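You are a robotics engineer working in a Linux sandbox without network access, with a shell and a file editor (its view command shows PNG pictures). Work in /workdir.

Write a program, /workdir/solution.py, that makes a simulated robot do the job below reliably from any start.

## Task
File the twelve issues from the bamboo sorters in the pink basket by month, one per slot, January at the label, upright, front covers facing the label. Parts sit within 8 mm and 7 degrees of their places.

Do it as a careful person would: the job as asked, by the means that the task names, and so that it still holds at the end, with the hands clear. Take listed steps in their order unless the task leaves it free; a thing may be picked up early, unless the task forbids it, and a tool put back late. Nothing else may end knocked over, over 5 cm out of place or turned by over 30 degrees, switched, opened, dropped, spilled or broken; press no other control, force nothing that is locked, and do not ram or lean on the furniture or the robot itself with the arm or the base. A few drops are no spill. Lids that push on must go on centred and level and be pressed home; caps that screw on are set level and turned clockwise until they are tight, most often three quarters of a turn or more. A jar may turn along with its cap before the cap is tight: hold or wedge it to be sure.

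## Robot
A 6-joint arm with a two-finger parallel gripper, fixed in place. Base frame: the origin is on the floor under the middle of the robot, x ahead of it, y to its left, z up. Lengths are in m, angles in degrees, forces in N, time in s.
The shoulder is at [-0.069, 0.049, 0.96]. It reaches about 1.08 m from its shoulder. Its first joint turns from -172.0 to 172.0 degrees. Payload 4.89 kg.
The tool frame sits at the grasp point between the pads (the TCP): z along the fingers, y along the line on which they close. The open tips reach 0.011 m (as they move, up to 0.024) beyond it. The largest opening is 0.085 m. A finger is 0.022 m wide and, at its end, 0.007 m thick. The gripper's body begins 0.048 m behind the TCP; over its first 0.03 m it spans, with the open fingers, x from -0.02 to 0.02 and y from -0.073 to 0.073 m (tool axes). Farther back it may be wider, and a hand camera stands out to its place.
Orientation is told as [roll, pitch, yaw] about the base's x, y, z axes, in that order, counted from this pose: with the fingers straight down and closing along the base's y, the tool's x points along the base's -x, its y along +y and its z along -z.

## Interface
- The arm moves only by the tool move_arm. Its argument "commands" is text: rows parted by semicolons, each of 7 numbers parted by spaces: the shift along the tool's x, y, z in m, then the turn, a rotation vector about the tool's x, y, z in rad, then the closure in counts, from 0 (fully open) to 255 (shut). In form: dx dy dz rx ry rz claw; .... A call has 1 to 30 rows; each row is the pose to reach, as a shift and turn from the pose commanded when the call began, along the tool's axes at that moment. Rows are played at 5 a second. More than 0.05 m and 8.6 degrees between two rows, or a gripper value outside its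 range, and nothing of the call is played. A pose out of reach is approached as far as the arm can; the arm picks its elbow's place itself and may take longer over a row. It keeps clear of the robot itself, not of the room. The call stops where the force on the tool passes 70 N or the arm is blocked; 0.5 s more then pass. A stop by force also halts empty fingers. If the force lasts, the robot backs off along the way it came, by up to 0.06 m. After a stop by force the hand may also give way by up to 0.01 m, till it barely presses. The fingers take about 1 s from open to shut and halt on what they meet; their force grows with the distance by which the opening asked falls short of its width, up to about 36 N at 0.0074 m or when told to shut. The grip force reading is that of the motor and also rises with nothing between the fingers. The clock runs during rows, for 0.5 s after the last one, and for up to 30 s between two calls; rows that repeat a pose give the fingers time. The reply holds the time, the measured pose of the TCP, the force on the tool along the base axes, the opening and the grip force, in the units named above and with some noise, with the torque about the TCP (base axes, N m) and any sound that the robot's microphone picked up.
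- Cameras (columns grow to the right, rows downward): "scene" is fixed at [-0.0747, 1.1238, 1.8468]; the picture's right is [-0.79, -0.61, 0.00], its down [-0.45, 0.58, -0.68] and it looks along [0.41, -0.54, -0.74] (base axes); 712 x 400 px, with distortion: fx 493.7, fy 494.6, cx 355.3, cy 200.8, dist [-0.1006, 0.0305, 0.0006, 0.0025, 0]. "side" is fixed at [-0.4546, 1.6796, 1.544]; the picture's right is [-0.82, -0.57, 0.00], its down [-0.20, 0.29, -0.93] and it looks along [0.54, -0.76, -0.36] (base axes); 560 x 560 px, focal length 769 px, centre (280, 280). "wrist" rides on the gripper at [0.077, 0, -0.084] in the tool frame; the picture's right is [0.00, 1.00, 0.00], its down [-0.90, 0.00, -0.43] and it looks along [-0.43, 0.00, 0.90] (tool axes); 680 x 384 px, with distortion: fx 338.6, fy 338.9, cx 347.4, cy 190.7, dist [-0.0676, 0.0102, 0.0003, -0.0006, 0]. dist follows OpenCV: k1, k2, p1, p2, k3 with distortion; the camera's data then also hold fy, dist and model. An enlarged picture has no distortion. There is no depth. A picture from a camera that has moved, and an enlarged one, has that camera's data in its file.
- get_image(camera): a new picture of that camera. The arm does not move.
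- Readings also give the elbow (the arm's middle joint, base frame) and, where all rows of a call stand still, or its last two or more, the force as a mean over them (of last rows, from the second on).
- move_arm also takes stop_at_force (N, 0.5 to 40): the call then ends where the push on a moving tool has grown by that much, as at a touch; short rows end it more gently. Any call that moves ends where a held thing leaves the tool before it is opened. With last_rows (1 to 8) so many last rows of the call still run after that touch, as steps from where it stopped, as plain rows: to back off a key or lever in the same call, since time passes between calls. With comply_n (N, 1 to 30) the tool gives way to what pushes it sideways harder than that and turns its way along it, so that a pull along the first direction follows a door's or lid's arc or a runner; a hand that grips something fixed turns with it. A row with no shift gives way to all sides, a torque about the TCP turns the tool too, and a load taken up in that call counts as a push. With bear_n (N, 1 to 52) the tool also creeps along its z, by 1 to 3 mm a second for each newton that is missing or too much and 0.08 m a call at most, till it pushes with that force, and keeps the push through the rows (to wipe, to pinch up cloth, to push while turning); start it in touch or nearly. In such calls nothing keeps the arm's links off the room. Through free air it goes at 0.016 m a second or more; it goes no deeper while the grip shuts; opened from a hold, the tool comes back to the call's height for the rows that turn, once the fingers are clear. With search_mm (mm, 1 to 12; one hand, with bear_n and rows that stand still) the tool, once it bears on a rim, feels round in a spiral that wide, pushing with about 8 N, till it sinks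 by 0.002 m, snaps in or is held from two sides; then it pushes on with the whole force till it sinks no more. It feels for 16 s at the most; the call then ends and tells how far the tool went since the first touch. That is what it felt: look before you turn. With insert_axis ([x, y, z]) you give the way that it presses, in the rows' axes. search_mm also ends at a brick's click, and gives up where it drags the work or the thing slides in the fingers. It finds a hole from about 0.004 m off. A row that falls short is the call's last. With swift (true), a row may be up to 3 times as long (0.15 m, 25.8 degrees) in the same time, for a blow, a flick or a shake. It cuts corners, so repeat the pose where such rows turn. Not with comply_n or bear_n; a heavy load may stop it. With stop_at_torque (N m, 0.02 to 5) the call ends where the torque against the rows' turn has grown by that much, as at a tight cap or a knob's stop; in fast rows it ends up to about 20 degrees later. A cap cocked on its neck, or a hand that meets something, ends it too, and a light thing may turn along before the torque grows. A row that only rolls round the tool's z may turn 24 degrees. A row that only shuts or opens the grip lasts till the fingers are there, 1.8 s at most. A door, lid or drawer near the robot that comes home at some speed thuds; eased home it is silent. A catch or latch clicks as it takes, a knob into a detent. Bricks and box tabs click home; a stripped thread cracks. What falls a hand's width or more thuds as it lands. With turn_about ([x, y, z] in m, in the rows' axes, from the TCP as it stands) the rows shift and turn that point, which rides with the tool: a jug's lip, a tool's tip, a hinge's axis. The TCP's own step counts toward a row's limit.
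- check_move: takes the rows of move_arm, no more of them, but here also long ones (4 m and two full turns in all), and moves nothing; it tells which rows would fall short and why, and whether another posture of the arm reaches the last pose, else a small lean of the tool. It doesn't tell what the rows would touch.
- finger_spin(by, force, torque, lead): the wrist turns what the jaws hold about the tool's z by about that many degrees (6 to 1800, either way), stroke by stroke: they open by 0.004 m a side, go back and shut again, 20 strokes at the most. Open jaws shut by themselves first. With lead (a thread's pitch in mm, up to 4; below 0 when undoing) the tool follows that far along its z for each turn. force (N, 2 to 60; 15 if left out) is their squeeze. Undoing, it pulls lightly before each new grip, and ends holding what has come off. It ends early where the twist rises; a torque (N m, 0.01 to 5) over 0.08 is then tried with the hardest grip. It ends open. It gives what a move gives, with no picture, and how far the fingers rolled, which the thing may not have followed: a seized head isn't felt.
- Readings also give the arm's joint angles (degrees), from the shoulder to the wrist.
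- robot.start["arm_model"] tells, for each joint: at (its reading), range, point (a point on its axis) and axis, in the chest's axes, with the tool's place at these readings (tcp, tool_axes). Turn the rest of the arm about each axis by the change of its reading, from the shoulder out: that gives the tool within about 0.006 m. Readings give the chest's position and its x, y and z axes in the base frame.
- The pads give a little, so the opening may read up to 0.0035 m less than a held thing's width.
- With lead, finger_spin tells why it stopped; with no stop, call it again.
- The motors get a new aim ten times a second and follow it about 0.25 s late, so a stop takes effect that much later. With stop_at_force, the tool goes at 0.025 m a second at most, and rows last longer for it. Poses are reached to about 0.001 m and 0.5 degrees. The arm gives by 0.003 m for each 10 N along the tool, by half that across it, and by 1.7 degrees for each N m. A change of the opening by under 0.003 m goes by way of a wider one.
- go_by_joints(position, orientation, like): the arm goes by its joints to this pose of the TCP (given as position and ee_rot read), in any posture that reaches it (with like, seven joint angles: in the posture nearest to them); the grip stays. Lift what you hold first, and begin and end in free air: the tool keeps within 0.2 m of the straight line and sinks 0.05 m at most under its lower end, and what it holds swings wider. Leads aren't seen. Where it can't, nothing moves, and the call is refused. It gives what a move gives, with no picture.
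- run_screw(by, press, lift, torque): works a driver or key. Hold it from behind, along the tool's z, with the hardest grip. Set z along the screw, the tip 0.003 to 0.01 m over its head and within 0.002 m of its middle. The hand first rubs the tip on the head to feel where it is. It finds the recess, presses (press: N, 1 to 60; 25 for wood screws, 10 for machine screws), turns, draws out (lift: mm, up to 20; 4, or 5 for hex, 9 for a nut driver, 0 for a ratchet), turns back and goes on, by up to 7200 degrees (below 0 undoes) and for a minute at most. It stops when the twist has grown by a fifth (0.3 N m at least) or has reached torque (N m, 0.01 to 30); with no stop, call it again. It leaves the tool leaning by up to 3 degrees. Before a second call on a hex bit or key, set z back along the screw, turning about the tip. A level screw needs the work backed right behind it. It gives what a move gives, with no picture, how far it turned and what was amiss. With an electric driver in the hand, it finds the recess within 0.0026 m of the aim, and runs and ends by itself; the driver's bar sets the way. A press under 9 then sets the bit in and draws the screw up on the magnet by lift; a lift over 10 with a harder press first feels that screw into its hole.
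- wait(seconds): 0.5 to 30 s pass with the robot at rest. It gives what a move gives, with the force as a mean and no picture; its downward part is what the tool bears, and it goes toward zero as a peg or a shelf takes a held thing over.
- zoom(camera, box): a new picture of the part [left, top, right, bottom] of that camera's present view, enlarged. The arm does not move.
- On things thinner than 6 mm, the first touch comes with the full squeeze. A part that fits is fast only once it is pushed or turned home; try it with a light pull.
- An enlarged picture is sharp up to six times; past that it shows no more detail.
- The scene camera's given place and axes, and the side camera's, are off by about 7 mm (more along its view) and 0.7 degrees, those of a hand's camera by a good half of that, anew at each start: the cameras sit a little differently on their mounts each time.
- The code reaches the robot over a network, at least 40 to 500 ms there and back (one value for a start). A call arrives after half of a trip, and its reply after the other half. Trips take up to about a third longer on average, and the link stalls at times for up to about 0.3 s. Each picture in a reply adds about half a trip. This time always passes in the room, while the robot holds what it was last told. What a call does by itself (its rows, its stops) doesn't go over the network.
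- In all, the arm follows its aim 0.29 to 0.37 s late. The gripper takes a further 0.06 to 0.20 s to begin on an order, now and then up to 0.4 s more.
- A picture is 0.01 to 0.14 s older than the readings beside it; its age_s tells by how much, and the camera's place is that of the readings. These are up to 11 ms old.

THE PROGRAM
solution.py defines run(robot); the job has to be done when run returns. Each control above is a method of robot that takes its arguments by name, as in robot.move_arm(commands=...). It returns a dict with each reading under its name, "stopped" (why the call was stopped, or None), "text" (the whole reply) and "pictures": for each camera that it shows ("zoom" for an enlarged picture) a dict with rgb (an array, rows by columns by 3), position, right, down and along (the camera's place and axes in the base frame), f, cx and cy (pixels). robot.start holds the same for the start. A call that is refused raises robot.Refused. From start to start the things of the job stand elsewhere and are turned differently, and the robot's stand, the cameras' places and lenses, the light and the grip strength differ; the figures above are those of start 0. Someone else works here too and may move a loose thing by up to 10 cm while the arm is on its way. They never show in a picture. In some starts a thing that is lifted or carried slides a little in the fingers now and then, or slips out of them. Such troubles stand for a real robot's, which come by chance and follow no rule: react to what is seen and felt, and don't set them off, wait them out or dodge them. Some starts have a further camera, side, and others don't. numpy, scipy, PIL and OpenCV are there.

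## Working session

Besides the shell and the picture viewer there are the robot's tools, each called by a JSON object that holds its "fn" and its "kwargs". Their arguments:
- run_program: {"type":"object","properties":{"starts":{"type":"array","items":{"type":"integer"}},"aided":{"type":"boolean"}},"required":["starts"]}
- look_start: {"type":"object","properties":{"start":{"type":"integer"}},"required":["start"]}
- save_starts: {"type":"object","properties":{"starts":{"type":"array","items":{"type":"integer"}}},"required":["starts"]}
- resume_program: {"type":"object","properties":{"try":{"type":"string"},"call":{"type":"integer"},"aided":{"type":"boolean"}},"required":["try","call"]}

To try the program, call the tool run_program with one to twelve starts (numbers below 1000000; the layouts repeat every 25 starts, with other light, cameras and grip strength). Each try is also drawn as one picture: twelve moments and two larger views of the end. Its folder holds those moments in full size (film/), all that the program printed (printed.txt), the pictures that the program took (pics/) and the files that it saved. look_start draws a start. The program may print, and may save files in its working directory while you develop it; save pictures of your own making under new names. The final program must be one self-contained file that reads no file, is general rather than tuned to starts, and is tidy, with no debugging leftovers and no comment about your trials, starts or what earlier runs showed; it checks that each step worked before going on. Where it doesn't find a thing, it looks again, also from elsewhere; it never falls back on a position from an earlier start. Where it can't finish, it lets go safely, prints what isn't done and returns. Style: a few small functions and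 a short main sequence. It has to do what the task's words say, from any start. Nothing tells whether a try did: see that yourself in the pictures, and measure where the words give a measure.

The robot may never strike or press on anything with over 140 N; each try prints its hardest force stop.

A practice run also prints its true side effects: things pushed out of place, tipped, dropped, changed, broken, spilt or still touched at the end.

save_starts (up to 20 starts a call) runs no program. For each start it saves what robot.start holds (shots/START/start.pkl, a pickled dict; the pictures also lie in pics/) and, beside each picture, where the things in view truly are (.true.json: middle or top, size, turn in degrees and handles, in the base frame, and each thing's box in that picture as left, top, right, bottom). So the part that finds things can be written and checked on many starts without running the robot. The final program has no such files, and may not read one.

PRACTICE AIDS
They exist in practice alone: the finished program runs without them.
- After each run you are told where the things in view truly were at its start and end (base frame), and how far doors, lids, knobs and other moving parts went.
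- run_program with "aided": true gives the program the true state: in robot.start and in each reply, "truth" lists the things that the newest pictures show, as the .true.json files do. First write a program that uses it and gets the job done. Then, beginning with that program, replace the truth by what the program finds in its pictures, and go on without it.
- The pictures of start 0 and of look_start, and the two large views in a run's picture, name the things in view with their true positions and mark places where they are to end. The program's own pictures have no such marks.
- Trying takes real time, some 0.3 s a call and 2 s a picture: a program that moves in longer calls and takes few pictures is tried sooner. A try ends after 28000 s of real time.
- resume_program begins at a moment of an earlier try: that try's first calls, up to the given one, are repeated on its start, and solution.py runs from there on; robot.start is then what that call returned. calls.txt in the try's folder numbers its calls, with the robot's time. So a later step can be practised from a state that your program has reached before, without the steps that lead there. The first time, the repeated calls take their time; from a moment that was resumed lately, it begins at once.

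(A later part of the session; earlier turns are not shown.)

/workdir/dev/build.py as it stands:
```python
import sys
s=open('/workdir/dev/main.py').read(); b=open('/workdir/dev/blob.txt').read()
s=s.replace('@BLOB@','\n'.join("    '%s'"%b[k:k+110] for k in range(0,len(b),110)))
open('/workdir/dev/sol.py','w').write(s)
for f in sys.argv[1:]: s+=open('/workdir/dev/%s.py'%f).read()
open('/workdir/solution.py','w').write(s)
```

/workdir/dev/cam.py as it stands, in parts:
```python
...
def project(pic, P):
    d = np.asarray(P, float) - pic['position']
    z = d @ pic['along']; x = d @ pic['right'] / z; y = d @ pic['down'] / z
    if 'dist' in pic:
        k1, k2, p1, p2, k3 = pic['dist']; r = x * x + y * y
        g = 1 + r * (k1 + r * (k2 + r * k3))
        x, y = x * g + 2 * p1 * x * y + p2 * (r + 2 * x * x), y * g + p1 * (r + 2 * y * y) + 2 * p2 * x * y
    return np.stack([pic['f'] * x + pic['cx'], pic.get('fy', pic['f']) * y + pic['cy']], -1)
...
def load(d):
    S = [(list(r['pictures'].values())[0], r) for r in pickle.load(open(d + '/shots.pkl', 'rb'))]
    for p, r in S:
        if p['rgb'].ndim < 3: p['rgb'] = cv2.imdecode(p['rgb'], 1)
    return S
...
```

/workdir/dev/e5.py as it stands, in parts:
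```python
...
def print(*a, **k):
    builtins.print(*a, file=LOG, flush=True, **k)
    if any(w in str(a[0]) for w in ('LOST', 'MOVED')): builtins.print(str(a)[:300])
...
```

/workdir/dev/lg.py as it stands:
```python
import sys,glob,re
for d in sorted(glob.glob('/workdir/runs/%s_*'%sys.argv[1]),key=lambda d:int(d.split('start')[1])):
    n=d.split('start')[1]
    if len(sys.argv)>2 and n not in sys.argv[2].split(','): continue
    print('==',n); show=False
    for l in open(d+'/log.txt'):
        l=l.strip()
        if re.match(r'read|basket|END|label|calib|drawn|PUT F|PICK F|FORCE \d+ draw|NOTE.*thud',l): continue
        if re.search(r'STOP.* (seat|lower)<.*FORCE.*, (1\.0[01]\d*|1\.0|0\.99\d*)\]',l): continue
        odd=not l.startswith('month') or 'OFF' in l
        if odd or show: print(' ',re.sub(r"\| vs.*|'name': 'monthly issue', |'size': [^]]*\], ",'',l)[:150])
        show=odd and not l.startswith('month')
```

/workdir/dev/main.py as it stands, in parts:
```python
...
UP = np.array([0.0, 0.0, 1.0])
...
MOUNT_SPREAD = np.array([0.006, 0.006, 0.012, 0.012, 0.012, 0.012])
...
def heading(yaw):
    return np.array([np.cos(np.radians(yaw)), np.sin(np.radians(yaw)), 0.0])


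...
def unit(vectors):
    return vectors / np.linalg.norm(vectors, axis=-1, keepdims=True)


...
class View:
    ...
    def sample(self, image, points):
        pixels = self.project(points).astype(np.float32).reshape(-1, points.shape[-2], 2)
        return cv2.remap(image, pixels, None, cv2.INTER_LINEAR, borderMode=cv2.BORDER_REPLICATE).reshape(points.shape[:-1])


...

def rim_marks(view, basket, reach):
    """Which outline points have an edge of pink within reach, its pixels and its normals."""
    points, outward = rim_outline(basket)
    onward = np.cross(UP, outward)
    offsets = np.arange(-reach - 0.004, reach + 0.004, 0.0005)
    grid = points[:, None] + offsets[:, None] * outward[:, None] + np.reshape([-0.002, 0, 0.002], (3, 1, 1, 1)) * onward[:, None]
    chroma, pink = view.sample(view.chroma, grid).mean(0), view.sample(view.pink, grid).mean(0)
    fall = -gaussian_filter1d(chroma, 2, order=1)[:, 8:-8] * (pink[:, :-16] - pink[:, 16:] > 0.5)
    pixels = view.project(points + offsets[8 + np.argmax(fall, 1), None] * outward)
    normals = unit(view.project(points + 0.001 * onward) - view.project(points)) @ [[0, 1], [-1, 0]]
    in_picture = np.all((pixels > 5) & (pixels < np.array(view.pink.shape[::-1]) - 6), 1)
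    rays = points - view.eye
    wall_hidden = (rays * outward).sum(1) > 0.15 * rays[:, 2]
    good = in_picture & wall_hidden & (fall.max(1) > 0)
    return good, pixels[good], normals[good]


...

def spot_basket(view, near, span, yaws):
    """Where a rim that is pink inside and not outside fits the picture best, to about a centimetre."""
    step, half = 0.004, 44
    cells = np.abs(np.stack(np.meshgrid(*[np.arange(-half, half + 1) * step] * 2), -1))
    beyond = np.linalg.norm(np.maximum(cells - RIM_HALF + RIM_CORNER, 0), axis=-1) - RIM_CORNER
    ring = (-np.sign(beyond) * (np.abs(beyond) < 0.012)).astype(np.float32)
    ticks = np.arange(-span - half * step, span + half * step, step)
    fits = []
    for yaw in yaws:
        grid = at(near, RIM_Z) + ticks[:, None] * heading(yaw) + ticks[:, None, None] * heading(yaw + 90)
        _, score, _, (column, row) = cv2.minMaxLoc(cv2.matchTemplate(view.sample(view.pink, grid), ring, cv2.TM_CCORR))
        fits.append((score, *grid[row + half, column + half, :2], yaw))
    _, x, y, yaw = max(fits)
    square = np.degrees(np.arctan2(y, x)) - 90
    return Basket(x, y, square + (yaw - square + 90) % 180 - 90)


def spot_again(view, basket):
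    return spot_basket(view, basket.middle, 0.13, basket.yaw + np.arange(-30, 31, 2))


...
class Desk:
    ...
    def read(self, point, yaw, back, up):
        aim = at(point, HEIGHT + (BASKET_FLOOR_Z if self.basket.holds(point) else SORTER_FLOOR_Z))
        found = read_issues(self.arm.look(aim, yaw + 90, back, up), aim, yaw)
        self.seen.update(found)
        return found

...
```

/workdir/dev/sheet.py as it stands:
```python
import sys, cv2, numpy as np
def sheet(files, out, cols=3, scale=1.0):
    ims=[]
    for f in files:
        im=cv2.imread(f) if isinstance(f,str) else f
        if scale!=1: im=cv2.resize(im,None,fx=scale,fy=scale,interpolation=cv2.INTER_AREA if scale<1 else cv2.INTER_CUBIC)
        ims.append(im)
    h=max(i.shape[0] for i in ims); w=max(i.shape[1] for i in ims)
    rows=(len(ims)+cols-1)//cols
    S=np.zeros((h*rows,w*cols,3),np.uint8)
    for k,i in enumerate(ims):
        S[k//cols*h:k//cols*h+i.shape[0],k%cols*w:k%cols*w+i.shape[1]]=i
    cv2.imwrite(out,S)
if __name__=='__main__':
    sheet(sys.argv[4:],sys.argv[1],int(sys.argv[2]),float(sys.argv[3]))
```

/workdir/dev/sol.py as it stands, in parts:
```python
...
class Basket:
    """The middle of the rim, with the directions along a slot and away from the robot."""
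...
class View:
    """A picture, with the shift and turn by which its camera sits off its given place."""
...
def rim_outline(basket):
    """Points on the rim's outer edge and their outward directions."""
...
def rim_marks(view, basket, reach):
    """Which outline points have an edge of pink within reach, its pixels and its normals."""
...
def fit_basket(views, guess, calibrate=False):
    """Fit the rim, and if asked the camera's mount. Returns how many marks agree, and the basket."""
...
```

```bash
cd /workdir; grep -n -A60 "month 3 t" runs/015_start103/log.txt | cut -c1-200 | tail -75; grep END runs/015_start103/log.txt | cut -c1-1500
```

```text
70:month 3 t681 f 0.87 | vs centre u 3.8 v 0.7 yaw -0.6 z 0.870
71-   basket 301 [45, 48] err u 0.9 v 0.3 yaw -0.0
72-   basket 306 [41, 42] err u 0.8 v 1.4 yaw 0.0
73-   basket 315 [41, 40] err u 0.7 v 0.0 yaw -0.0
74-   read 318 0.125 4f:0.84 5f:0.84 3f:0.83 6f:0.82 7f:0.81
75:month 3 t738 f 0.83 IN u -0.4 v 2.1 yaw 0.0 ok | vs centre u 1.0 v 0.2 yaw 0.0 z 0.866
76-   read 321 0.125 2f:0.83
77-month 2 t748 f 0.83 | vs centre u -2.9 v 0.8 yaw -0.6 z 0.870
78-   basket 330 [47, 47] err u 0.3 v 0.0 yaw 0.0
79-   basket 335 [41, 41] err u 0.6 v 1.2 yaw -0.0
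80-   basket 344 [38, 38] err u 0.5 v -3.8 yaw -0.0
81-   read 347 0.125 2f:0.88 4f:0.87 3f:0.86 5f:0.82 6f:0.73
82-month 2 t804 f 0.88 IN u 7.0 v 6.1 yaw -0.5 OFF | vs centre u 4.2 v -0.2 yaw -0.5 z 0.866
83-   sidestep -0.0025 nudge 0.000
84-   basket 361 [38, 37] err u 0.6 v 0.9 yaw 0.0
85-   read 364 0.125 4f:0.86 2f:0.86 3f:0.85 5f:0.84 6f:0.74
86-month 2 t834 f 0.86 IN u -0.8 v -5.1 yaw -0.1 OFF | vs centre u 0.9 v 0.5 yaw -0.0 z 0.866
87-   basket 378 [38, 38] err u 0.5 v -5.0 yaw -0.1
88-   read 381 0.125 4f:0.87 3f:0.86 2f:0.83 5f:0.82 6f:0.74
89-month 2 t863 f 0.83 IN u 8.2 v 6.1 yaw -0.4 OFF | vs centre u 5.4 v 0.1 yaw -0.5 z 0.866
90-   sidestep -0.0035 nudge 0.000
91-   basket 395 [37, 36] err u 0.6 v 0.9 yaw -0.0
92-   read 398 0.125 4f:0.86 2f:0.86 3f:0.84 5f:0.84 6f:0.79
93-month 2 t893 f 0.86 IN u 5.3 v -5.8 yaw -0.0 OFF | vs centre u 3.5 v 0.5 yaw -0.1 z 0.867
94-   sidestep -0.0005 nudge 0.000
95-   basket 412 [36, 36] err u 0.7 v -1.6 yaw -0.0
96-   read 415 0.125 4f:0.87 3f:0.85 2f:0.85 5f:0.84 6f:0.75
97-month 2 t923 f 0.85 IN u -0.1 v 2.1 yaw -0.5 ok | vs centre u 0.9 v 0.2 yaw -0.5 z 0.866
98-   read 418 0.125 1f:0.88
99-month 1 t932 f 0.88 | vs centre u 4.0 v 0.1 yaw -1.1 z 0.870
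100-   basket 427 [40, 42] err u 0.6 v 0.8 yaw -0.2
101-   basket 432 [38, 37] err u 0.7 v 0.8 yaw 0.0
102-   basket 441 [35, 34] err u 0.7 v 0.8 yaw 0.0
103-   read 444 0.125 1f:0.88 2f:0.86 3f:0.86 4f:0.85 5f:0.79
104-month 1 t988 f 0.88 IN u -0.1 v -0.2 yaw -0.5 ok | vs centre u 1.0 v 0.1 yaw -0.5 z 0.866
105-   basket 447 [44, 44] err u -0.1 v 1.9 yaw -0.2
106-   read 450 0.11 11f:0.84 8f:0.80 12f:0.80 10f:0.79 9f:0.78
107-   read 453 0.11 7f:0.84 6f:0.84 11f:0.82 10f:0.81 5f:0.81 8f:0.81 12f:0.79 4f:0.79 9f:0.67
108-   read 456 0.11 7f:0.90 5f:0.88 4f:0.87 8f:0.85 3f:0.85 2f:0.82 6f:0.80 1f:0.80
109-END [{'name': 'slotted basket', 'centre': [0.605, 0.478, 0.769], 'size': [0.271, 0.313, 0.098], 'yaw': -46.0, 'tilt': 0, 'foot_top_z': [0.72, 0.818]}, {'name': 'monthly issue', 'centre': [0.616, 0
END [{'name': 'slotted basket', 'centre': [0.605, 0.478, 0.769], 'size': [0.271, 0.313, 0.098], 'yaw': -46.0, 'tilt': 0, 'foot_top_z': [0.72, 0.818]}, {'name': 'monthly issue', 'centre': [0.616, 0.486, 0.867], 'size': [0.205, 0.005, 0.275], 'yaw': -46.0, 'tilt': 1, 'foot_top_z': [0.729, 1.004]}, {'name': 'monthly issue', 'centre': [0.54, 0.414, 0.867], 'size': [0.205, 0.005, 0.275], 'yaw': -46.0, 'tilt': 1, 'foot_top_z': [0.729, 1.004]}, {'name': 'monthly issue', 'centre': [0.676, 0.546, 0.866], 'size': [0.205, 0.005, 0.275], 'yaw': -46.0, 'tilt': 2, 'foot_top_z': [0.729, 1.004]}, {'name': 'monthly issue', 'centre': [0.569, 0.444, 0.866], 'size': [0.205, 0.005, 0.275], 'yaw': -46.0, 'tilt': 2, 'foot_top_z': [0.729, 1.004]}, {'name': 'monthly issue', 'centre': [0.642, 0.515, 0.866], 'size': [0.205, 0.005, 0.275], 'yaw': -46.0, 'tilt': 0, 'foot_top_z': [0.729, 1.004]}, {'name': 'monthly issue', 'centre': [0.585, 0.457, 0.867], 'size': [0.205, 0.005, 0.275], 'yaw': -46.0, 'tilt':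 1, 'foot_top_z': [0.729, 1.004]}, {'name': 'monthly issue', 'centre': [0.661, 0.529, 0.867], 'size': [0.205, 0.005, 0.275], 'yaw': -46.0, 'tilt': 1, 'foot_top_z': [0.729, 1.004]}, {'name': 'monthly issue', 'centre': [0.522, 0.397, 0.866], 'size': [0.205, 0.005, 0.275], 'yaw': -46.0, 'tilt': 0, 'foot_top_z': [0.729, 1.004]}, {'name': 'monthly issue', 'centre': [0.601, 0.471, 0.867], 'size': [0.205, 0.005, 0.275], 'yaw': -46.0, 'tilt': 1, 'foot_top_z': [0.729, 1.004]}, {'name': 'monthly issue', 'centre': 
```

```bash
cd /workdir; tail -90 runs/015_start103/calls.txt | cut -c1-220
```

```text
368 848.1 s move_arm
369 849.6 s move_arm
370 850.6 s move_arm
371 851.7 s move_arm
372 852.7 s move_arm
373 853.7 s move_arm
374 854.7 s move_arm
375 856.0 s move_arm
376 857.4 s move_arm
377 858.4 s move_arm
378 858.5 s get_image
379 862.3 s move_arm
380 863.3 s move_arm
381 863.5 s get_image
382 871.7 s move_arm
383 873.4 s move_arm
384 875.1 s move_arm
385 877.0 s move_arm
386 878.4 s move_arm
387 879.4 s move_arm
388 880.7 s move_arm
389 881.9 s move_arm
390 882.9 s move_arm
391 884.0 s move_arm
392 886.0 s move_arm
393 887.4 s move_arm
394 888.4 s move_arm
395 888.6 s get_image
396 892.4 s move_arm
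397 893.4 s move_arm
398 893.6 s get_image
399 902.0 s move_arm
400 903.7 s move_arm
401 904.9 s move_arm
402 906.7 s move_arm
403 908.2 s move_arm
404 909.2 s move_arm
405 910.4 s move_arm
406 911.5 s move_arm
407 912.5 s move_arm
408 913.5 s move_arm
409 915.3 s move_arm
410 916.7 s move_arm
411 917.7 s move_arm
412 918.0 s get_image
413 922.0 s move_arm
414 923.0 s move_arm
415 923.2 s get_image
416 930.8 s move_arm
417 931.9 s move_arm
418 932.0 s get_image
419 940.4 s move_arm
420 942.1 s move_arm
421 943.8 s move_arm
422 945.6 s move_arm
423 947.0 s move_arm
424 951.3 s move_arm
425 955.1 s move_arm
426 956.1 s move_arm
427 956.3 s get_image
428 957.9 s move_arm
429 967.3 s move_arm
430 968.5 s move_arm
431 969.5 s move_arm
432 969.7 s get_image
433 971.4 s move_arm
434 972.4 s move_arm
435 976.8 s move_arm
436 977.9 s move_arm
437 978.9 s move_arm
438 980.9 s move_arm
439 982.3 s move_arm
440 983.3 s move_arm
441 983.5 s get_image
442 987.3 s move_arm
443 988.3 s move_arm
444 988.5 s get_image
445 995.2 s move_arm
446 996.2 s move_arm
447 996.4 s get_image
448 998.7 s move_arm
449 999.8 s move_arm
450 999.9 s get_image
451 1006.5 s move_arm
452 1007.5 s move_arm
453 1007.7 s get_image
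454 1014.9 s move_arm
455 1015.9 s move_arm
456 1016.1 s get_image
457 1021.5 s get_image
```

```bash
cd /workdir; cat dev/v.py dev/cam.py dev/t12.py; cat > dev/t20.py <<'E'
import sys,pickle,cv2,numpy as np
sys.path.insert(0,'/workdir/dev')
from sol import *
S=pickle.load(open('/workdir/runs/%s/shots.pkl'%sys.argv[1],'rb'))
ims=[]
for o in S:
    if o['tag'] in sys.argv[2].split():
        p=o['pictures']['wrist']; p['rgb']=cv2.imdecode(p['rgb'],1)
        v=View(p,o['mount']); t=[t for t in o['truth'] if t['name']=='slotted basket'][0]
        b=Basket(*t['centre'][:2],t['yaw'])
        n,f=fit_basket([v],b)
        good,px,nr=rim_marks(v,f,0.003)
        im=cv2.resize(p['rgb'][...,::-1].copy(),None,fx=1.5,fy=1.5)
        for q in v.project(rim_outline(b)[0]): cv2.circle(im,tuple((q*1.5).astype(int).tolist()),1,(255,0,0),-1)
        for q in px: cv2.circle(im,tuple((q*1.5).astype(int).tolist()),2,(0,255,0),-1)
        print(o['tag'],n,(f.middle-b.middle)@b.away*1000,(f.middle-b.middle)@b.along*1000,f.yaw-b.yaw)
        ims.append(im)
cv2.imwrite('/workdir/view/a.png',np.vstack(ims))
E
python3 dev/t20.py 015_start103 "361 378"
```

```text
import sys; sys.path.insert(0,'dev')
from cam import *
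from sheet import sheet
S=load(sys.argv[1]); tags=sys.argv[2].split(',')
ims=[]
for t in tags:
    for p,r in S:
        if r.get('tag')==t:
            im=np.ascontiguousarray((255*(p['rgb']/255.)**0.7).astype(np.uint8)[...,::-1]); cv2.putText(im,t,(5,20),0,0.6,(0,255,255),2); ims.append(im)
sheet(ims,'view/a.png',3,float(sys.argv[3]) if len(sys.argv)>3 else 1)
import numpy as np, cv2, pickle
from scipy.spatial.transform import Rotation as Rot
DOWN = np.diag([-1.0, 1.0, -1.0])
def tool_axes(ee_rot):
    return Rot.from_euler('xyz', ee_rot, degrees=True).as_matrix() @ DOWN
def project(pic, P):
    d = np.asarray(P, float) - pic['position']
    z = d @ pic['along']; x = d @ pic['right'] / z; y = d @ pic['down'] / z
    if 'dist' in pic:
        k1, k2, p1, p2, k3 = pic['dist']; r = x * x + y * y
        g = 1 + r * (k1 + r * (k2 + r * k3))
        x, y = x * g + 2 * p1 * x * y + p2 * (r + 2 * x * x), y * g + p1 * (r + 2 * y * y) + 2 * p2 * x * y
    return np.stack([pic['f'] * x + pic['cx'], pic.get('fy', pic['f']) * y + pic['cy']], -1)
def warp(pic, o, ex, ey, xs, ys):
    P = np.asarray(o) + xs[None, :, None] * np.asarray(ex) + ys[:, None, None] * np.asarray(ey)
    q = project(pic, P).astype(np.float32)
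    return cv2.remap(pic['rgb'], q[..., 0], q[..., 1], cv2.INTER_CUBIC)
def load(d):
    S = [(list(r['pictures'].values())[0], r) for r in pickle.load(open(d + '/shots.pkl', 'rb'))]
    for p, r in S:
        if p['rgb'].ndim < 3: p['rgb'] = cv2.imdecode(p['rgb'], 1)
    return S
def save(f, rgb, gamma=1):
    cv2.imwrite(f, (255 * (np.clip(rgb, 0, 255) / 255.) ** gamma).astype(np.uint8)[..., ::-1] if rgb.ndim == 3 else np.clip(rgb,0,255).astype(np.uint8))
def grid(im, xs, ys, step):
    im = im.copy()
    for x in np.arange(np.ceil(xs.min() / step), np.floor(xs.max() / step) + 1) * step:
        i = int(np.argmin(abs(xs - x))); im[::4, i] = (0, 255, 255); cv2.putText(im, '%d' % round(x * 1000), (i + 2, 12), 0, 0.4, (255, 255, 0))
    for y in np.arange(np.ceil(ys.min() / step), np.floor(ys.max() / step) + 1) * step:
        i = int(np.argmin(abs(ys - y))); im[i, ::4] = (0, 255, 255); cv2.putText(im, '%d' % round(y * 1000), (2, i - 2), 0, 0.4, (255, 255, 0))
    return im
import sys,glob; sys.path.insert(0,'dev')
from cam import load
import numpy as np
for d in sorted(glob.glob('runs/%s_*'%sys.argv[1])):
    hi=[];lo=[]
    for p,r in load(d):
        if 'fits' in r and 'mount' in r and 'read' not in r:
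            t=[t for t in r['truth'] if t['name']=='slotted basket']
            if not t: continue
            t=t[0]; n,m,y=max(r['fits'],key=lambda f:f[0]); a=np.radians(y); al=np.array([np.cos(a),np.sin(a),0]); aw=np.array([-np.sin(a),np.cos(a),0])
            if abs(np.dot(p['right'],aw))<0.7: continue
            e=(m-t['centre'])*1000
            (hi if p['position'][2]>1.3 else lo).append((n,e@aw,e@al,y-t['yaw']))
    f=lambda x:'n%d marks>=%d u %.1f..%.1f v %.1f..%.1f yaw %.1f..%.1f'%(len(x),min(k[0] for k in x),*[g([k[j] for k in x]) for j in (1,2,3) for g in (min,max)]) if x else '-'
    print(d[-2:],'HI',f(hi),'| LO',f(lo))
361 38 0.63507529661753 0.9892949117384947 0.04893541400100787
378 37 0.4998039783745149 -3.959564206017955 0.010677409339734822
```

View /workdir/view/a.png

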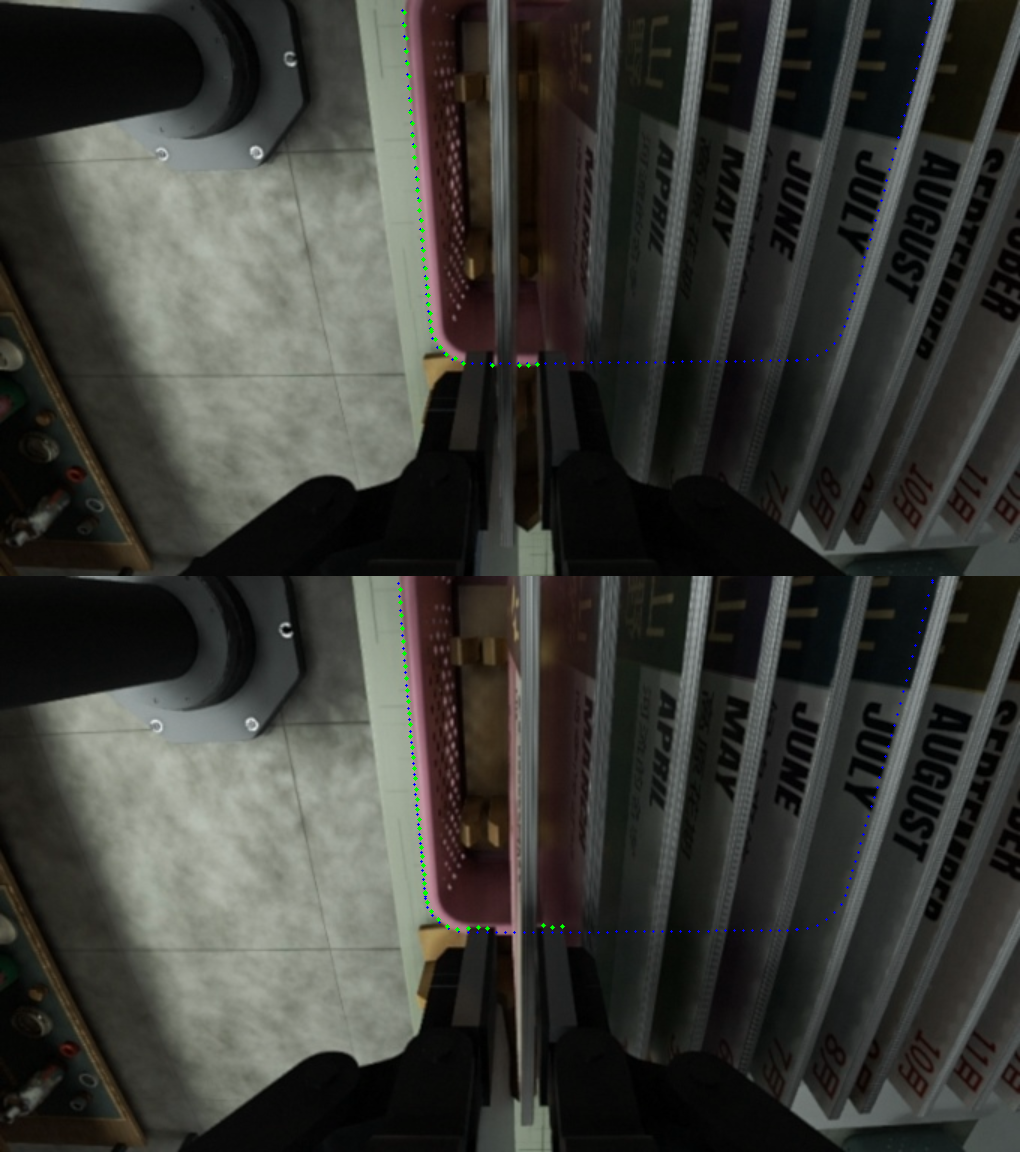

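```bash
cd /workdir; cat > dev/t21.py <<'E'
import sys,glob,pickle; sys.path.insert(0,'dev')
import numpy as np
R={}
for d in sorted(glob.glob('runs/%s_*'%sys.argv[1])):
    for r in pickle.load(open(d+'/shots.pkl','rb')):
        if 'fits' in r and 'mount' in r and 'read' not in r:
            p=r['pictures']['wrist']
            t=[t for t in r['truth'] if t['name']=='slotted basket']
            if not t: continue
            t=t[0]; n,m,y=max(r['fits'],key=lambda f:f[0]); a=np.radians(y); al=np.array([np.cos(a),np.sin(a),0]); aw=np.array([-np.sin(a),np.cos(a),0])
            e=(m-t['centre'])*1000
            z=r['position'][2]
            key=('look' if abs(np.dot(p['right'],aw))<0.7 else 'z%.2f'%z if z<1.2 else 'high', 'few' if n<50 else 'many')
            R.setdefault(key,[]).append((n,e@aw,e@al,y-t['yaw']))
for k in sorted(R):
    x=np.array(R[k]); print(k,len(x),'marks>=%d'%x[:,0].min(),' '.join('%s %.1f..%.1f sd %.1f'%(nm,x[:,j].min(),x[:,j].max(),x[:,j].std()) for j,nm in ((1,'u'),(2,'v'),(3,'yaw'))))
E
python3 dev/t21.py 015; python3 dev/lg.py 015 104,108,109 | cut -c1-200
```

```text
== 104
  FORCE 132 set_claw<draw_basket [0.5114, 0.3743, 0.8193] [5.3, 4.8, 0.6] [0.25, -0.32, -0.11]
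  month 9 t345 f 0.79 
  STOP 147 361.5 lift<bring_over row 8: SLIP [0.4474, 0.705, 1.1097] [-0.1, -0.1, 0.1] 0.0
  month 9 t374 f 0.72 
  FORCE 171 lower<seat [0.6775, 0.5395, 1.0079] [3.1, 2.9, -7.1] [0.21, -0.21, -0.24]
  month 9 t437 f 0.82 IN u -20.8 v -1.1 yaw 0.7 OFF 
  STOP 305 743.6 skim<put_in_slot row 6: FORCE [0.6585, 0.5195, 1.0885] [-1.2, -1.6, -1.6] 0.0052
  month 5 t769 f 0.81 IN u 0.5 v 0.9 yaw -0.7 ok 
  month 1 t1037 f 0.87 IN u 0.3 v -13.6 yaw 0.0 OFF 
  sidestep -0.0015 nudge 0.000
  month 1 t1066 f 0.84 IN u 8.2 v -0.1 yaw -0.7 ok 
== 108
  month 6 t627 f 0.82 IN u -0.0 v -5.1 yaw 0.5 OFF 
  month 2 t930 f 0.81 IN u 5.1 v 4.9 yaw 0.0 OFF 
  month 2 t958 f 0.83 IN u -0.5 v -5.0 yaw -0.0 OFF 
== 109
  STOP 52 100.2 lift<bring_over row 8: SLIP [0.8152, 0.3008, 1.1057] [-0.2, 0.0, -0.7] 0.0002
  month 12 t113 f 0.76 
  STOP 96 204.0 set_claw<picture row 1: SLIP [0.557, 0.454, 1.3256] [0.4, 0.2, 0.2] 0.0001
  month 11 t218 f 0.80 IN u -146.7 v 9.5 yaw 0.0 OFF 
  month 6 t577 f 0.78 IN u -41.5 v -4.3 yaw -0.4 OFF 
  STOP 294 638.3 lift<bring_over row 8: SLIP [0.4644, 0.7229, 1.1119] [0.2, 0.3, 0.1] 0.0
  month 5 t651 f 0.81 
  STOP 307 669.0 lift<bring_over row 14: SLIP [0.4544, 0.702, 1.2174] [0.4, 0.6, -2.0] 0.0003
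  month 5 t682 f 0.76 
  STOP 320 699.8 lift<bring_over row 11: SLIP [0.4576, 0.7083, 1.1695] [1.1, -0.2, -1.6] 0.0
  month 5 t713 f 0.80 Traceback (most recent call last):
  File "/workdir/dev/t21.py", line 12, in <module>
    z=r['position'][2]
      ~^^^^^^^^^^^^
KeyError: 'position'
```

```bash
cd /workdir; sed -i "s/z=r\['position'\]\[2\]/z=p['position'][2]-0.084/" dev/t21.py; python3 dev/t21.py 015; grep -B12 -A8 "month 9 t437" runs/015_start104/log.txt | cut -c1-170;  echo; grep -B8 -A6 "month 1 t1037" runs/015_start104/log.txt | cut -c1-170; echo; grep -B8 -A6 "month 6 t577" runs/015_start109/log.txt | cut -c1-170
```

```text
('high', 'few') 42 marks>=16 u -4.9..82.6 sd 15.6 v -3.3..47.3 sd 7.5 yaw -2.0..0.7 sd 0.5
('high', 'many') 104 marks>=50 u -21.5..1.8 sd 2.3 v -3.3..1.2 sd 1.0 yaw -0.4..0.8 sd 0.3
('look', 'few') 11 marks>=43 u -2.2..1.0 sd 0.9 v -1.9..1.9 sd 1.1 yaw -0.3..0.8 sd 0.3
('look', 'many') 19 marks>=50 u -2.1..1.3 sd 1.2 v -2.7..0.9 sd 1.0 yaw -0.4..0.9 sd 0.4
('z1.05', 'few') 65 marks>=33 u -1.6..1.9 sd 0.9 v -5.6..0.9 sd 1.5 yaw -0.3..0.8 sd 0.3
('z1.05', 'many') 56 marks>=50 u -2.0..1.8 sd 0.9 v -2.4..1.7 sd 1.2 yaw -0.3..1.0 sd 0.3
('z1.06', 'few') 13 marks>=36 u -1.3..0.7 sd 0.6 v -7.1..0.9 sd 1.9 yaw -0.2..0.9 sd 0.3
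('z1.06', 'many') 18 marks>=50 u -1.5..0.6 sd 0.6 v -2.1..1.9 sd 1.1 yaw -0.3..0.8 sd 0.3
('z1.09', 'few') 66 marks>=16 u -23.8..27.7 sd 4.6 v -3.9..1.5 sd 1.2 yaw -0.4..0.9 sd 0.3
('z1.09', 'many') 80 marks>=50 u -1.6..1.9 sd 0.7 v -2.1..1.3 sd 0.9 yaw -0.4..0.9 sd 0.3
('z1.11', 'few') 2 marks>=37 u -1.1..-1.1 sd 0.0 v -1.0..-0.6 sd 0.2 yaw 0.7..0.7 sd 0.0
('z1.11', 'many') 1 marks>=55 u -0.2..-0.2 sd 0.0 v -1.2..-1.2 sd 0.0 yaw -0.3..-0.3 sd 0.0
('z1.12', 'many') 1 marks>=59 u -0.8..-0.8 sd 0.0 v -0.6..-0.6 sd 0.0 yaw -0.2..-0.2 sd 0.0
   STOP 147 361.5 lift<bring_over row 8: SLIP [0.4474, 0.705, 1.1097] [-0.1, -0.1, 0.1] 0.0
   PUT FAILED 147 [0.448 0.706 0.839] 0.0
   read 151 0.125 4b:0.86 5f:0.84 9f:0.80
   read 154 0.085 5f:0.86 4b:0.84 9f:0.72
month 9 t374 f 0.72 | vs centre u -4.5 v 0.2 yaw 0.3 z 0.869
   basket 163 [36, 56] err u -21.5 v -1.6 yaw 0.8
   basket 168 [39, 38] err u -23.8 v -0.8 yaw 0.9
   STOP 171 425.6 lower<seat row 5: FORCE [0.6775, 0.5395, 1.0079] [3.1, 2.9, -7.1] 0.0052
   FORCE 171 lower<seat [0.6775, 0.5395, 1.0079] [3.1, 2.9, -7.1] [0.21, -0.21, -0.24]
   STOP 173 428.1 seat<put_in_slot row 1: FORCE [0.6846, 0.5453, 1.0076] [0.5, 0.5, 0.5] 0.005
   basket 177 [42, 52] err u -1.3 v -0.0 yaw 0.8
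   read 180 0.125 9f:0.82 11f:0.80 10f:0.79 12f:0.77
month 9 t437 f 0.82 IN u -20.8 v -1.1 yaw 0.7 OFF | vs centre u -1.4 v -0.3 yaw 0.5 z 0.866
   basket 188 [57, 58] err u -1.3 v -0.0 yaw 0.7
   basket 197 [59, 59] err u -1.3 v 0.1 yaw 0.8
   read 200 0.125 11f:0.80 10f:0.79 12f:0.78 9f:0.77
month 9 t474 f 0.77 IN u 0.2 v 0.3 yaw 0.5 ok | vs centre u -1.0 v 0.7 yaw 0.3 z 0.866
   read 203 0.125 8f:0.81 3f:0.77
month 8 t483 f 0.81 | vs centre u 2.1 v -0.3 yaw 0.2 z 0.870
   basket 212 [26, 34] err u 16.4 v -1.8 yaw 0.7
   basket 217 [52, 52] err u -1.3 v -0.6 yaw 0.8

   read 410 0.125 1f:0.80
month 1 t985 f 0.80 | vs centre u 1.8 v 0.3 yaw 0.9 z 0.870
   basket 419 [14, 24] err u -1.0 v -3.7 yaw 0.8
   NOTE 421 ['heard: thud']
   PUT FAILED 421 [0.577 0.443 0.84 ] 0.0001
   basket 424 [37, 37] err u -1.1 v -1.0 yaw 0.7
   read 427 0.125 4f:0.84 2f:0.84 1f:0.84 3f:0.81 5f:0.76
   read 430 0.085 1f:0.87 2f:0.85 3f:0.84 4f:0.82 6f:0.79 7f:0.76 5f:0.76
month 1 t1037 f 0.87 IN u 0.3 v -13.6 yaw 0.0 OFF | vs centre u -0.3 v 0.4 yaw 0.8 z 0.866
   sidestep -0.0015 nudge 0.000
   basket 444 [37, 37] err u -1.0 v -1.6 yaw 0.9
   read 447 0.125 1f:0.84 4f:0.84 3f:0.83 5f:0.76
month 1 t1066 f 0.84 IN u 8.2 v -0.1 yaw -0.7 ok | vs centre u 3.4 v -0.5 yaw 0.1 z 0.866
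   basket 450 [44, 43] err u -2.2 v -0.6 yaw 0.8
   read 453 0.11 7f:0.83 9f:0.82 10f:0.80 11f:0.80 12f:0.80 8f:0.78

   read 245 0.125 1f:0.90 6b:0.86 3f:0.83
month 6 t526 b 0.86 | vs centre u 4.3 v -1.6 yaw -0.0 z 0.870
   basket 254 [54, 54] err u 0.2 v -1.9 yaw -0.2
   NOTE 256 ['heard: thud']
   PUT FAILED 256 [0.57  0.465 0.84 ] 0.0
   basket 259 [55, 55] err u -0.2 v -1.2 yaw -0.3
   read 262 0.125 7f:0.85 6f:0.81 8f:0.71
   read 265 0.085 9f:0.81 7f:0.78 6f:0.78 10f:0.77 8f:0.72
month 6 t577 f 0.78 IN u -41.5 v -4.3 yaw -0.4 OFF | vs centre u 1.1 v -1.2 yaw -0.7 z 0.866
   basket 273 [52, 52] err u -0.2 v -1.5 yaw -0.3
   basket 282 [49, 48] err u -0.2 v -1.8 yaw -0.3
   read 285 0.125 7f:0.86 8f:0.83 9f:0.82 6f:0.82 10f:0.77
month 6 t612 f 0.82 IN u 5.1 v 0.0 yaw -0.5 ok | vs centre u 3.6 v -1.4 yaw -0.8 z 0.867
   read 288 0.125 5f:0.85 4b:0.78
month 5 t621 f 0.85 | vs centre u -3.0 v -0.5 yaw -0.2 z 0.870
```

```bash
cd /workdir; grep -H "basket [0-9]" runs/015_start*/log.txt | awk '{for(i=1;i<=NF;i++) if($i=="u"){u=$(i+1);v=$(i+3)}; if(u>3||u<-3||v>3.5||v<-3.5) print}' | cut -c1-140; cat > dev/t20.py <<'E'
import sys,pickle,cv2,numpy as np
sys.path.insert(0,'/workdir/dev')
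from sol import *
from sheet import sheet
ims=[]
for a in sys.argv[1:]:
  run,tags=a.split(':')
  S=pickle.load(open('/workdir/runs/%s/shots.pkl'%run,'rb'))
  for o in S:
    if o['tag'] in tags.split(','):
        p=o['pictures']['wrist']; p['rgb']=cv2.imdecode(p['rgb'],1)
        v=View(p,o['mount']); t=[t for t in o['truth'] if t['name']=='slotted basket'][0]
        b=Basket(*t['centre'][:2],t['yaw'])
        n,m,y=max(o['fits'],key=lambda f:f[0]); f=Basket(*m[:2],y)
        good,px,nr=rim_marks(v,f,0.003)
        im=np.ascontiguousarray((255*(p['rgb']/255.)**0.7).astype(np.uint8)[...,::-1])
        for q in v.project(rim_outline(b)[0]): cv2.circle(im,tuple((q).astype(int).tolist()),1,(255,0,0),-1)
        for q in px: cv2.circle(im,tuple((q).astype(int).tolist()),1,(0,255,0),-1)
        cv2.putText(im,run[-3:]+':'+o['tag'],(5,20),0,0.6,(0,255,255),2)
        print(o['tag'],n,(f.middle-b.middle)@b.away*1000,(f.middle-b.middle)@b.along*1000,f.yaw-b.yaw, 'true fit',fit_basket([v],b)[0])
        ims.append(im)
sheet(ims,'/workdir/view/a.png',2,1)
E
python3 dev/t20.py 015_start104:163,168,212,419
```

```text
runs/015_start102/log.txt:   basket 343 [39, 39] err u 0.3 v -3.7 yaw 0.3
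runs/015_start102/log.txt:   basket 358 [11, 27] err u 0.3 v -3.7 yaw 0.3
runs/015_start103/log.txt:   basket 344 [38, 38] err u 0.5 v -3.8 yaw -0.0
runs/015_start103/log.txt:   basket 378 [38, 38] err u 0.5 v -5.0 yaw -0.1
runs/015_start104/log.txt:   basket 163 [36, 56] err u -21.5 v -1.6 yaw 0.8
runs/015_start104/log.txt:   basket 168 [39, 38] err u -23.8 v -0.8 yaw 0.9
runs/015_start104/log.txt:   basket 212 [26, 34] err u 16.4 v -1.8 yaw 0.7
runs/015_start104/log.txt:   basket 241 [30, 30] err u 15.9 v -1.7 yaw 0.7
runs/015_start104/log.txt:   basket 304 [21, 39] err u 27.7 v -0.5 yaw 0.9
runs/015_start104/log.txt:   basket 375 [38, 38] err u -1.3 v -3.8 yaw 0.8
runs/015_start104/log.txt:   basket 390 [16, 0] err u -1.3 v -3.8 yaw 0.8
runs/015_start104/log.txt:   basket 404 [34, 34] err u -1.0 v -3.7 yaw 0.8
runs/015_start104/log.txt:   basket 419 [14, 24] err u -1.0 v -3.7 yaw 0.8
runs/015_start105/log.txt:   basket 343 [38, 40] err u -0.0 v -3.9 yaw -0.2
runs/015_start105/log.txt:   basket 372 [35, 36] err u -0.2 v -3.8 yaw -0.2
runs/015_start106/log.txt:   basket 343 [38, 38] err u -0.1 v -3.8 yaw 0.2
runs/015_start107/log.txt:   basket 344 [38, 37] err u 0.1 v -3.9 yaw 0.1
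runs/015_start108/log.txt:   basket 395 [37, 37] err u -0.5 v -7.1 yaw 0.3
runs/015_start108/log.txt:   basket 429 [38, 36] err u -0.5 v -5.3 yaw 0.4
runs/015_start108/log.txt:   basket 449 [36, 36] err u -0.8 v -3.9 yaw 0.4
runs/015_start108/log.txt:   basket 458 [33, 33] err u -0.8 v -5.6 yaw 0.4
163 56 -21.473445940992523 -1.2526986255024564 0.8272475807194155 true fit 28
168 39 -23.836689390092673 -0.4674586651820492 0.8979944129247954 true fit 40
212 34 16.385720144774538 -1.9571744883398332 0.6798337733942716 true fit 26
419 24 55.044722550015926 47.64346631089523 -0.3802626352100944 true fit 11
```

View /workdir/view/a.png

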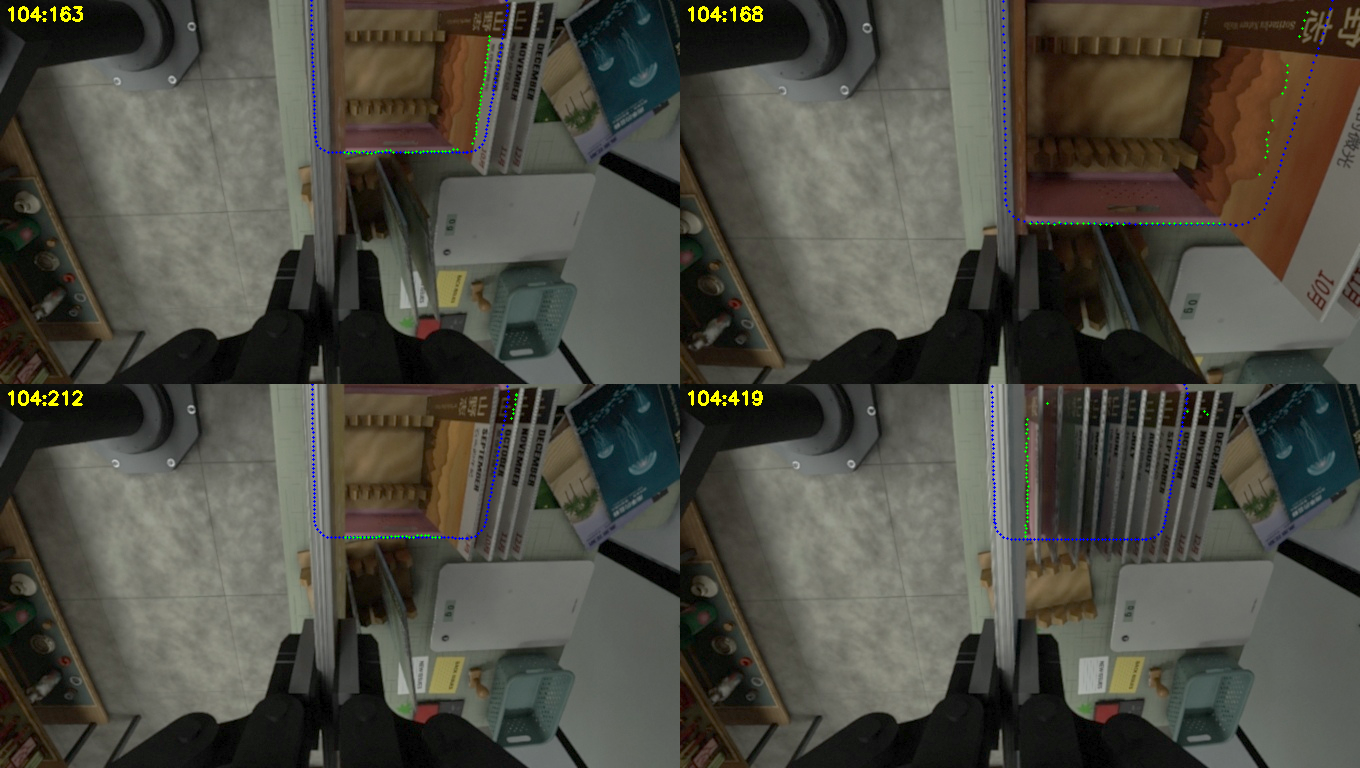

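```bash
cd /workdir; python3 dev/t20.py 015_start102:343 015_start105:343,372 015_start104:375 015_start108:395,449
```

```text
343 39 0.2782857094245336 -3.713194374493137 0.25282075737913345 true fit 41
343 40 0.0018860220323573028 -3.905009708787556 -0.18911185485797688 true fit 43
372 36 -0.15508430014404956 -3.779508166784544 -0.2173333223405649 true fit 40
375 38 -1.3040768801315088 -3.734432383477011 0.7725927736298246 true fit 36
395 37 -0.5801668800397959 -7.073572246587883 0.3019429564770775 true fit 37
449 36 -0.7864532863459224 -3.845916921676298 0.3576342541694828 true fit 35
```

View /workdir/view/a.png

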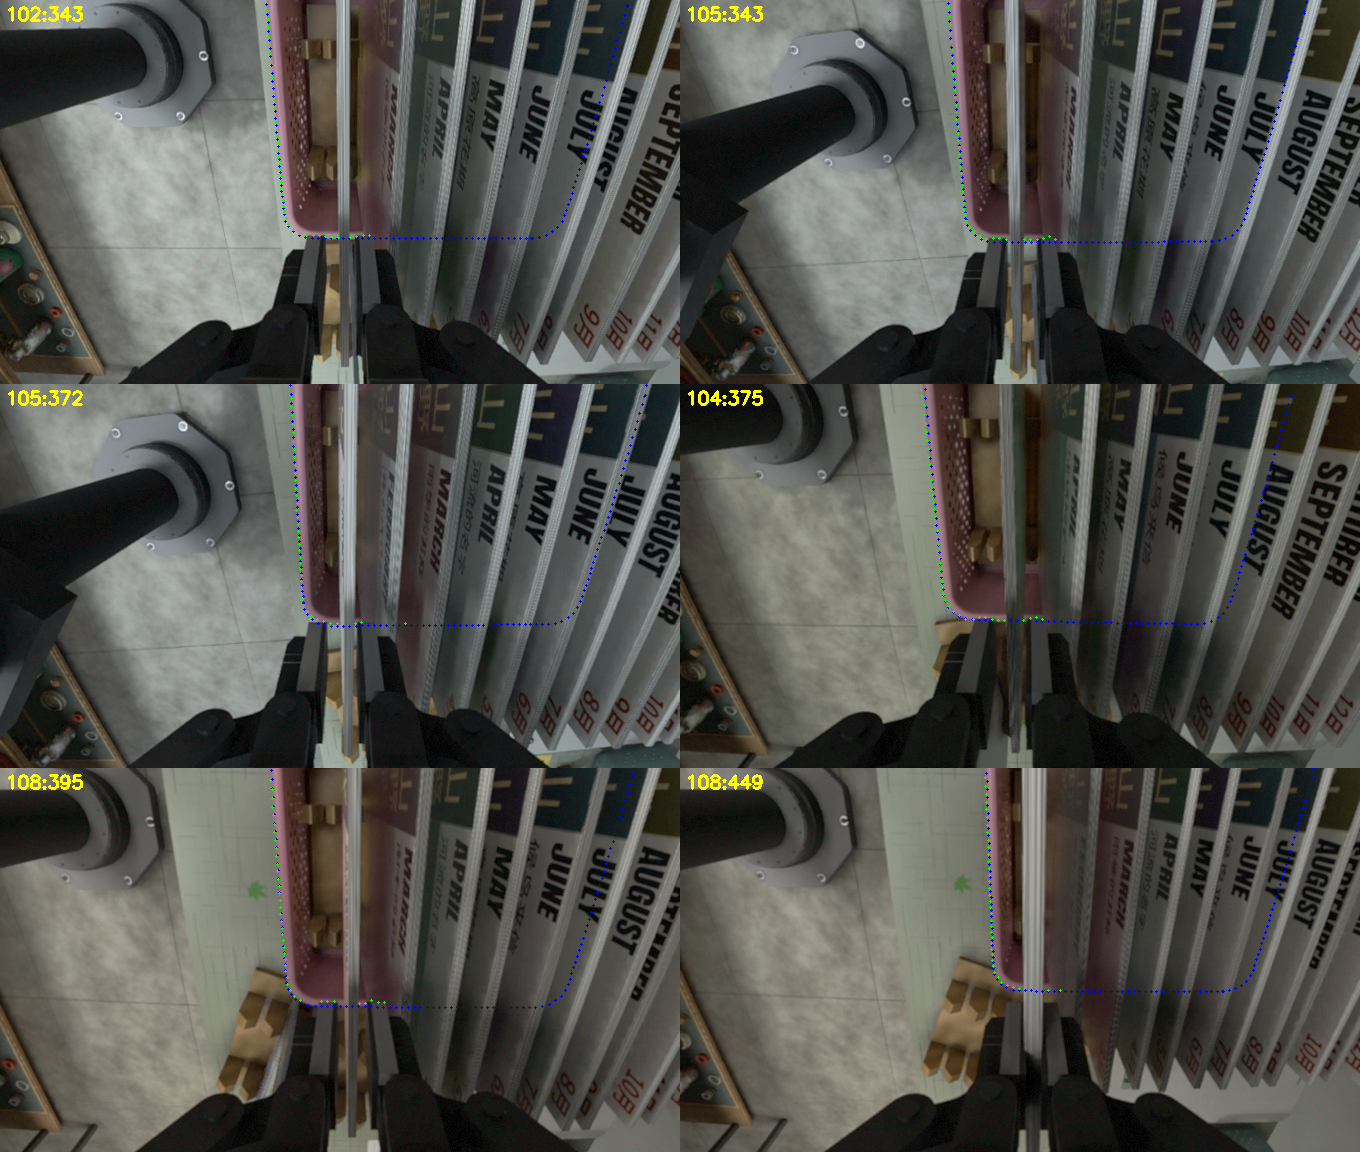

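```bash
cd /workdir; nproc; cp dev/main.py dev/main_015.py; python3 - <<'E'
s=open('dev/main.py').read()
old=s[s.index('def rim_marks('):s.index('def spot_basket(')]
new='''def rim_marks(view, basket, reach, far_end):
    """Which outline points have an edge of pink within reach, its pixels and its normals."""
    points, outward = rim_outline(basket)
    onward = np.cross(UP, outward)
    offsets = np.arange(-reach - 0.004, reach + 0.004, 0.0005)
    grid = points[:, None] + offsets[:, None] * outward[:, None] + np.reshape([-0.002, 0, 0.002], (3, 1, 1, 1)) * onward[:, None]
    chroma, pink = view.sample(view.chroma, grid).mean(0), view.sample(view.pink, grid).mean(0)
    fall = -gaussian_filter1d(chroma, 2, order=1)[:, 8:-8] * (pink[:, :-16] - pink[:, 16:] > 0.5)
    pixels = view.project(points + offsets[8 + np.argmax(fall, 1), None] * outward)
    normals = unit(view.project(points + 0.001 * onward) - view.project(points)) @ [[0, 1], [-1, 0]]
    in_picture = np.all((pixels > 5) & (pixels < np.array(view.pink.shape[::-1]) - 6), 1)
    rays = points - view.eye
    wall_hidden = (rays * outward).sum(1) > 0.15 * rays[:, 2]
    good = in_picture & wall_hidden & (fall.max(1) > 0) & (far_end | (outward @ basket.away < 0.1))
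    return good, pixels[good], normals[good]


def fit_basket(views, guess, calibrate=False):
    """Fit the rim. Returns the basket, and how many marks agree on its ends and on its sides.

    To calibrate is to fit the camera's mount too, on the whole rim of the empty basket. Later on, issues hide the far end.
    """
    def errors(values):
        points = rim_outline(Basket(*values[:3]))[0]
        misses = [(values - start) / spread]
        for view, (good, pixels, normals) in zip(views, marks):
            view.mount = values[3:] if calibrate else view.mount
            misses.append(((view.project(points[good]) - pixels) * normals).sum(1))
        return np.concatenate(misses)

    count = 9 if calibrate else 3
    values = start = np.r_[guess.middle[:2], guess.yaw, np.zeros(6)][:count]
    spread = np.r_[0.03, 0.03, 10, MOUNT_SPREAD][:count]
    for reach in (0.014, 0.006, 0.003):
        marks = [rim_marks(view, Basket(*values[:3]), reach, far_end=calibrate) for view in views]
        values = least_squares(errors, values, loss='cauchy', f_scale=0.7, x_scale=spread).x
    outward = np.concatenate([rim_outline(guess)[1][good] for good, _, _ in marks])[np.abs(errors(values)[count:]) < 1]
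    return Basket(*values[:3]), ((outward @ guess.away) ** 2).sum(), ((outward @ guess.along) ** 2).sum()


'''
open('dev/main.py','w').write(s.replace(old,new))
E
python3 dev/build.py shim; cp runs/015_start100/solution.py solution.py
cat > dev/t22.py <<'E'
import sys,glob,pickle; sys.path.insert(0,'dev')
import os; os.environ['OMP_NUM_THREADS']='1'; os.environ['OPENBLAS_NUM_THREADS']='1'
from sol import *
from multiprocessing import Pool
cv2.setNumThreads(1)
def job(d):
    out=[]; rng=np.random.default_rng(len(d)+int(d.split('start')[1]))
    for r in pickle.load(open(d+'/shots.pkl','rb')):
        if 'fits' in r and 'mount' in r and 'read' not in r:
            p=r['pictures']['wrist']
            t=[t for t in r['truth'] if t['name']=='slotted basket']
            if not t: continue
            t=t[0]; b=Basket(*t['centre'][:2],t['yaw'])
            z=p['position'][2]-0.084
            kind='look' if abs(np.dot(p['right'],b.away))<0.7 else 'rel' if z<1.075 else 'skim' if z<1.2 else 'high'
            if kind=='rel': continue
            p['rgb']=cv2.imdecode(p['rgb'],1); v=View(p,r['mount'])
            for moved in (0,1):
                off=heading(rng.uniform(0,360))*(rng.uniform(0.02,0.1) if moved else 0.0015)
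                g=Basket(*(b.middle+off)[:2],b.yaw+moved*rng.uniform(-12,12))
                res=[]
                for gg in (g,spot_again(v,g)):
                    f,ne,ns=fit_basket([v],gg); e=(f.middle-b.middle)*1000
                    res.append((ne,ns,e@b.away,e@b.along,f.yaw-b.yaw))
                out.append((d[-3:],r['tag'],kind,moved,res))
    return out
if __name__=='__main__':
    with Pool(4) as P: R=sum(P.map(job,sorted(glob.glob('runs/015_*'))),[])
    pickle.dump(R,open('dev/t22.pkl','wb'))
E
time python3 dev/t22.py
```

```text
2
real	2m58.471s
user	5m48.501s
sys	0m0.911s
```

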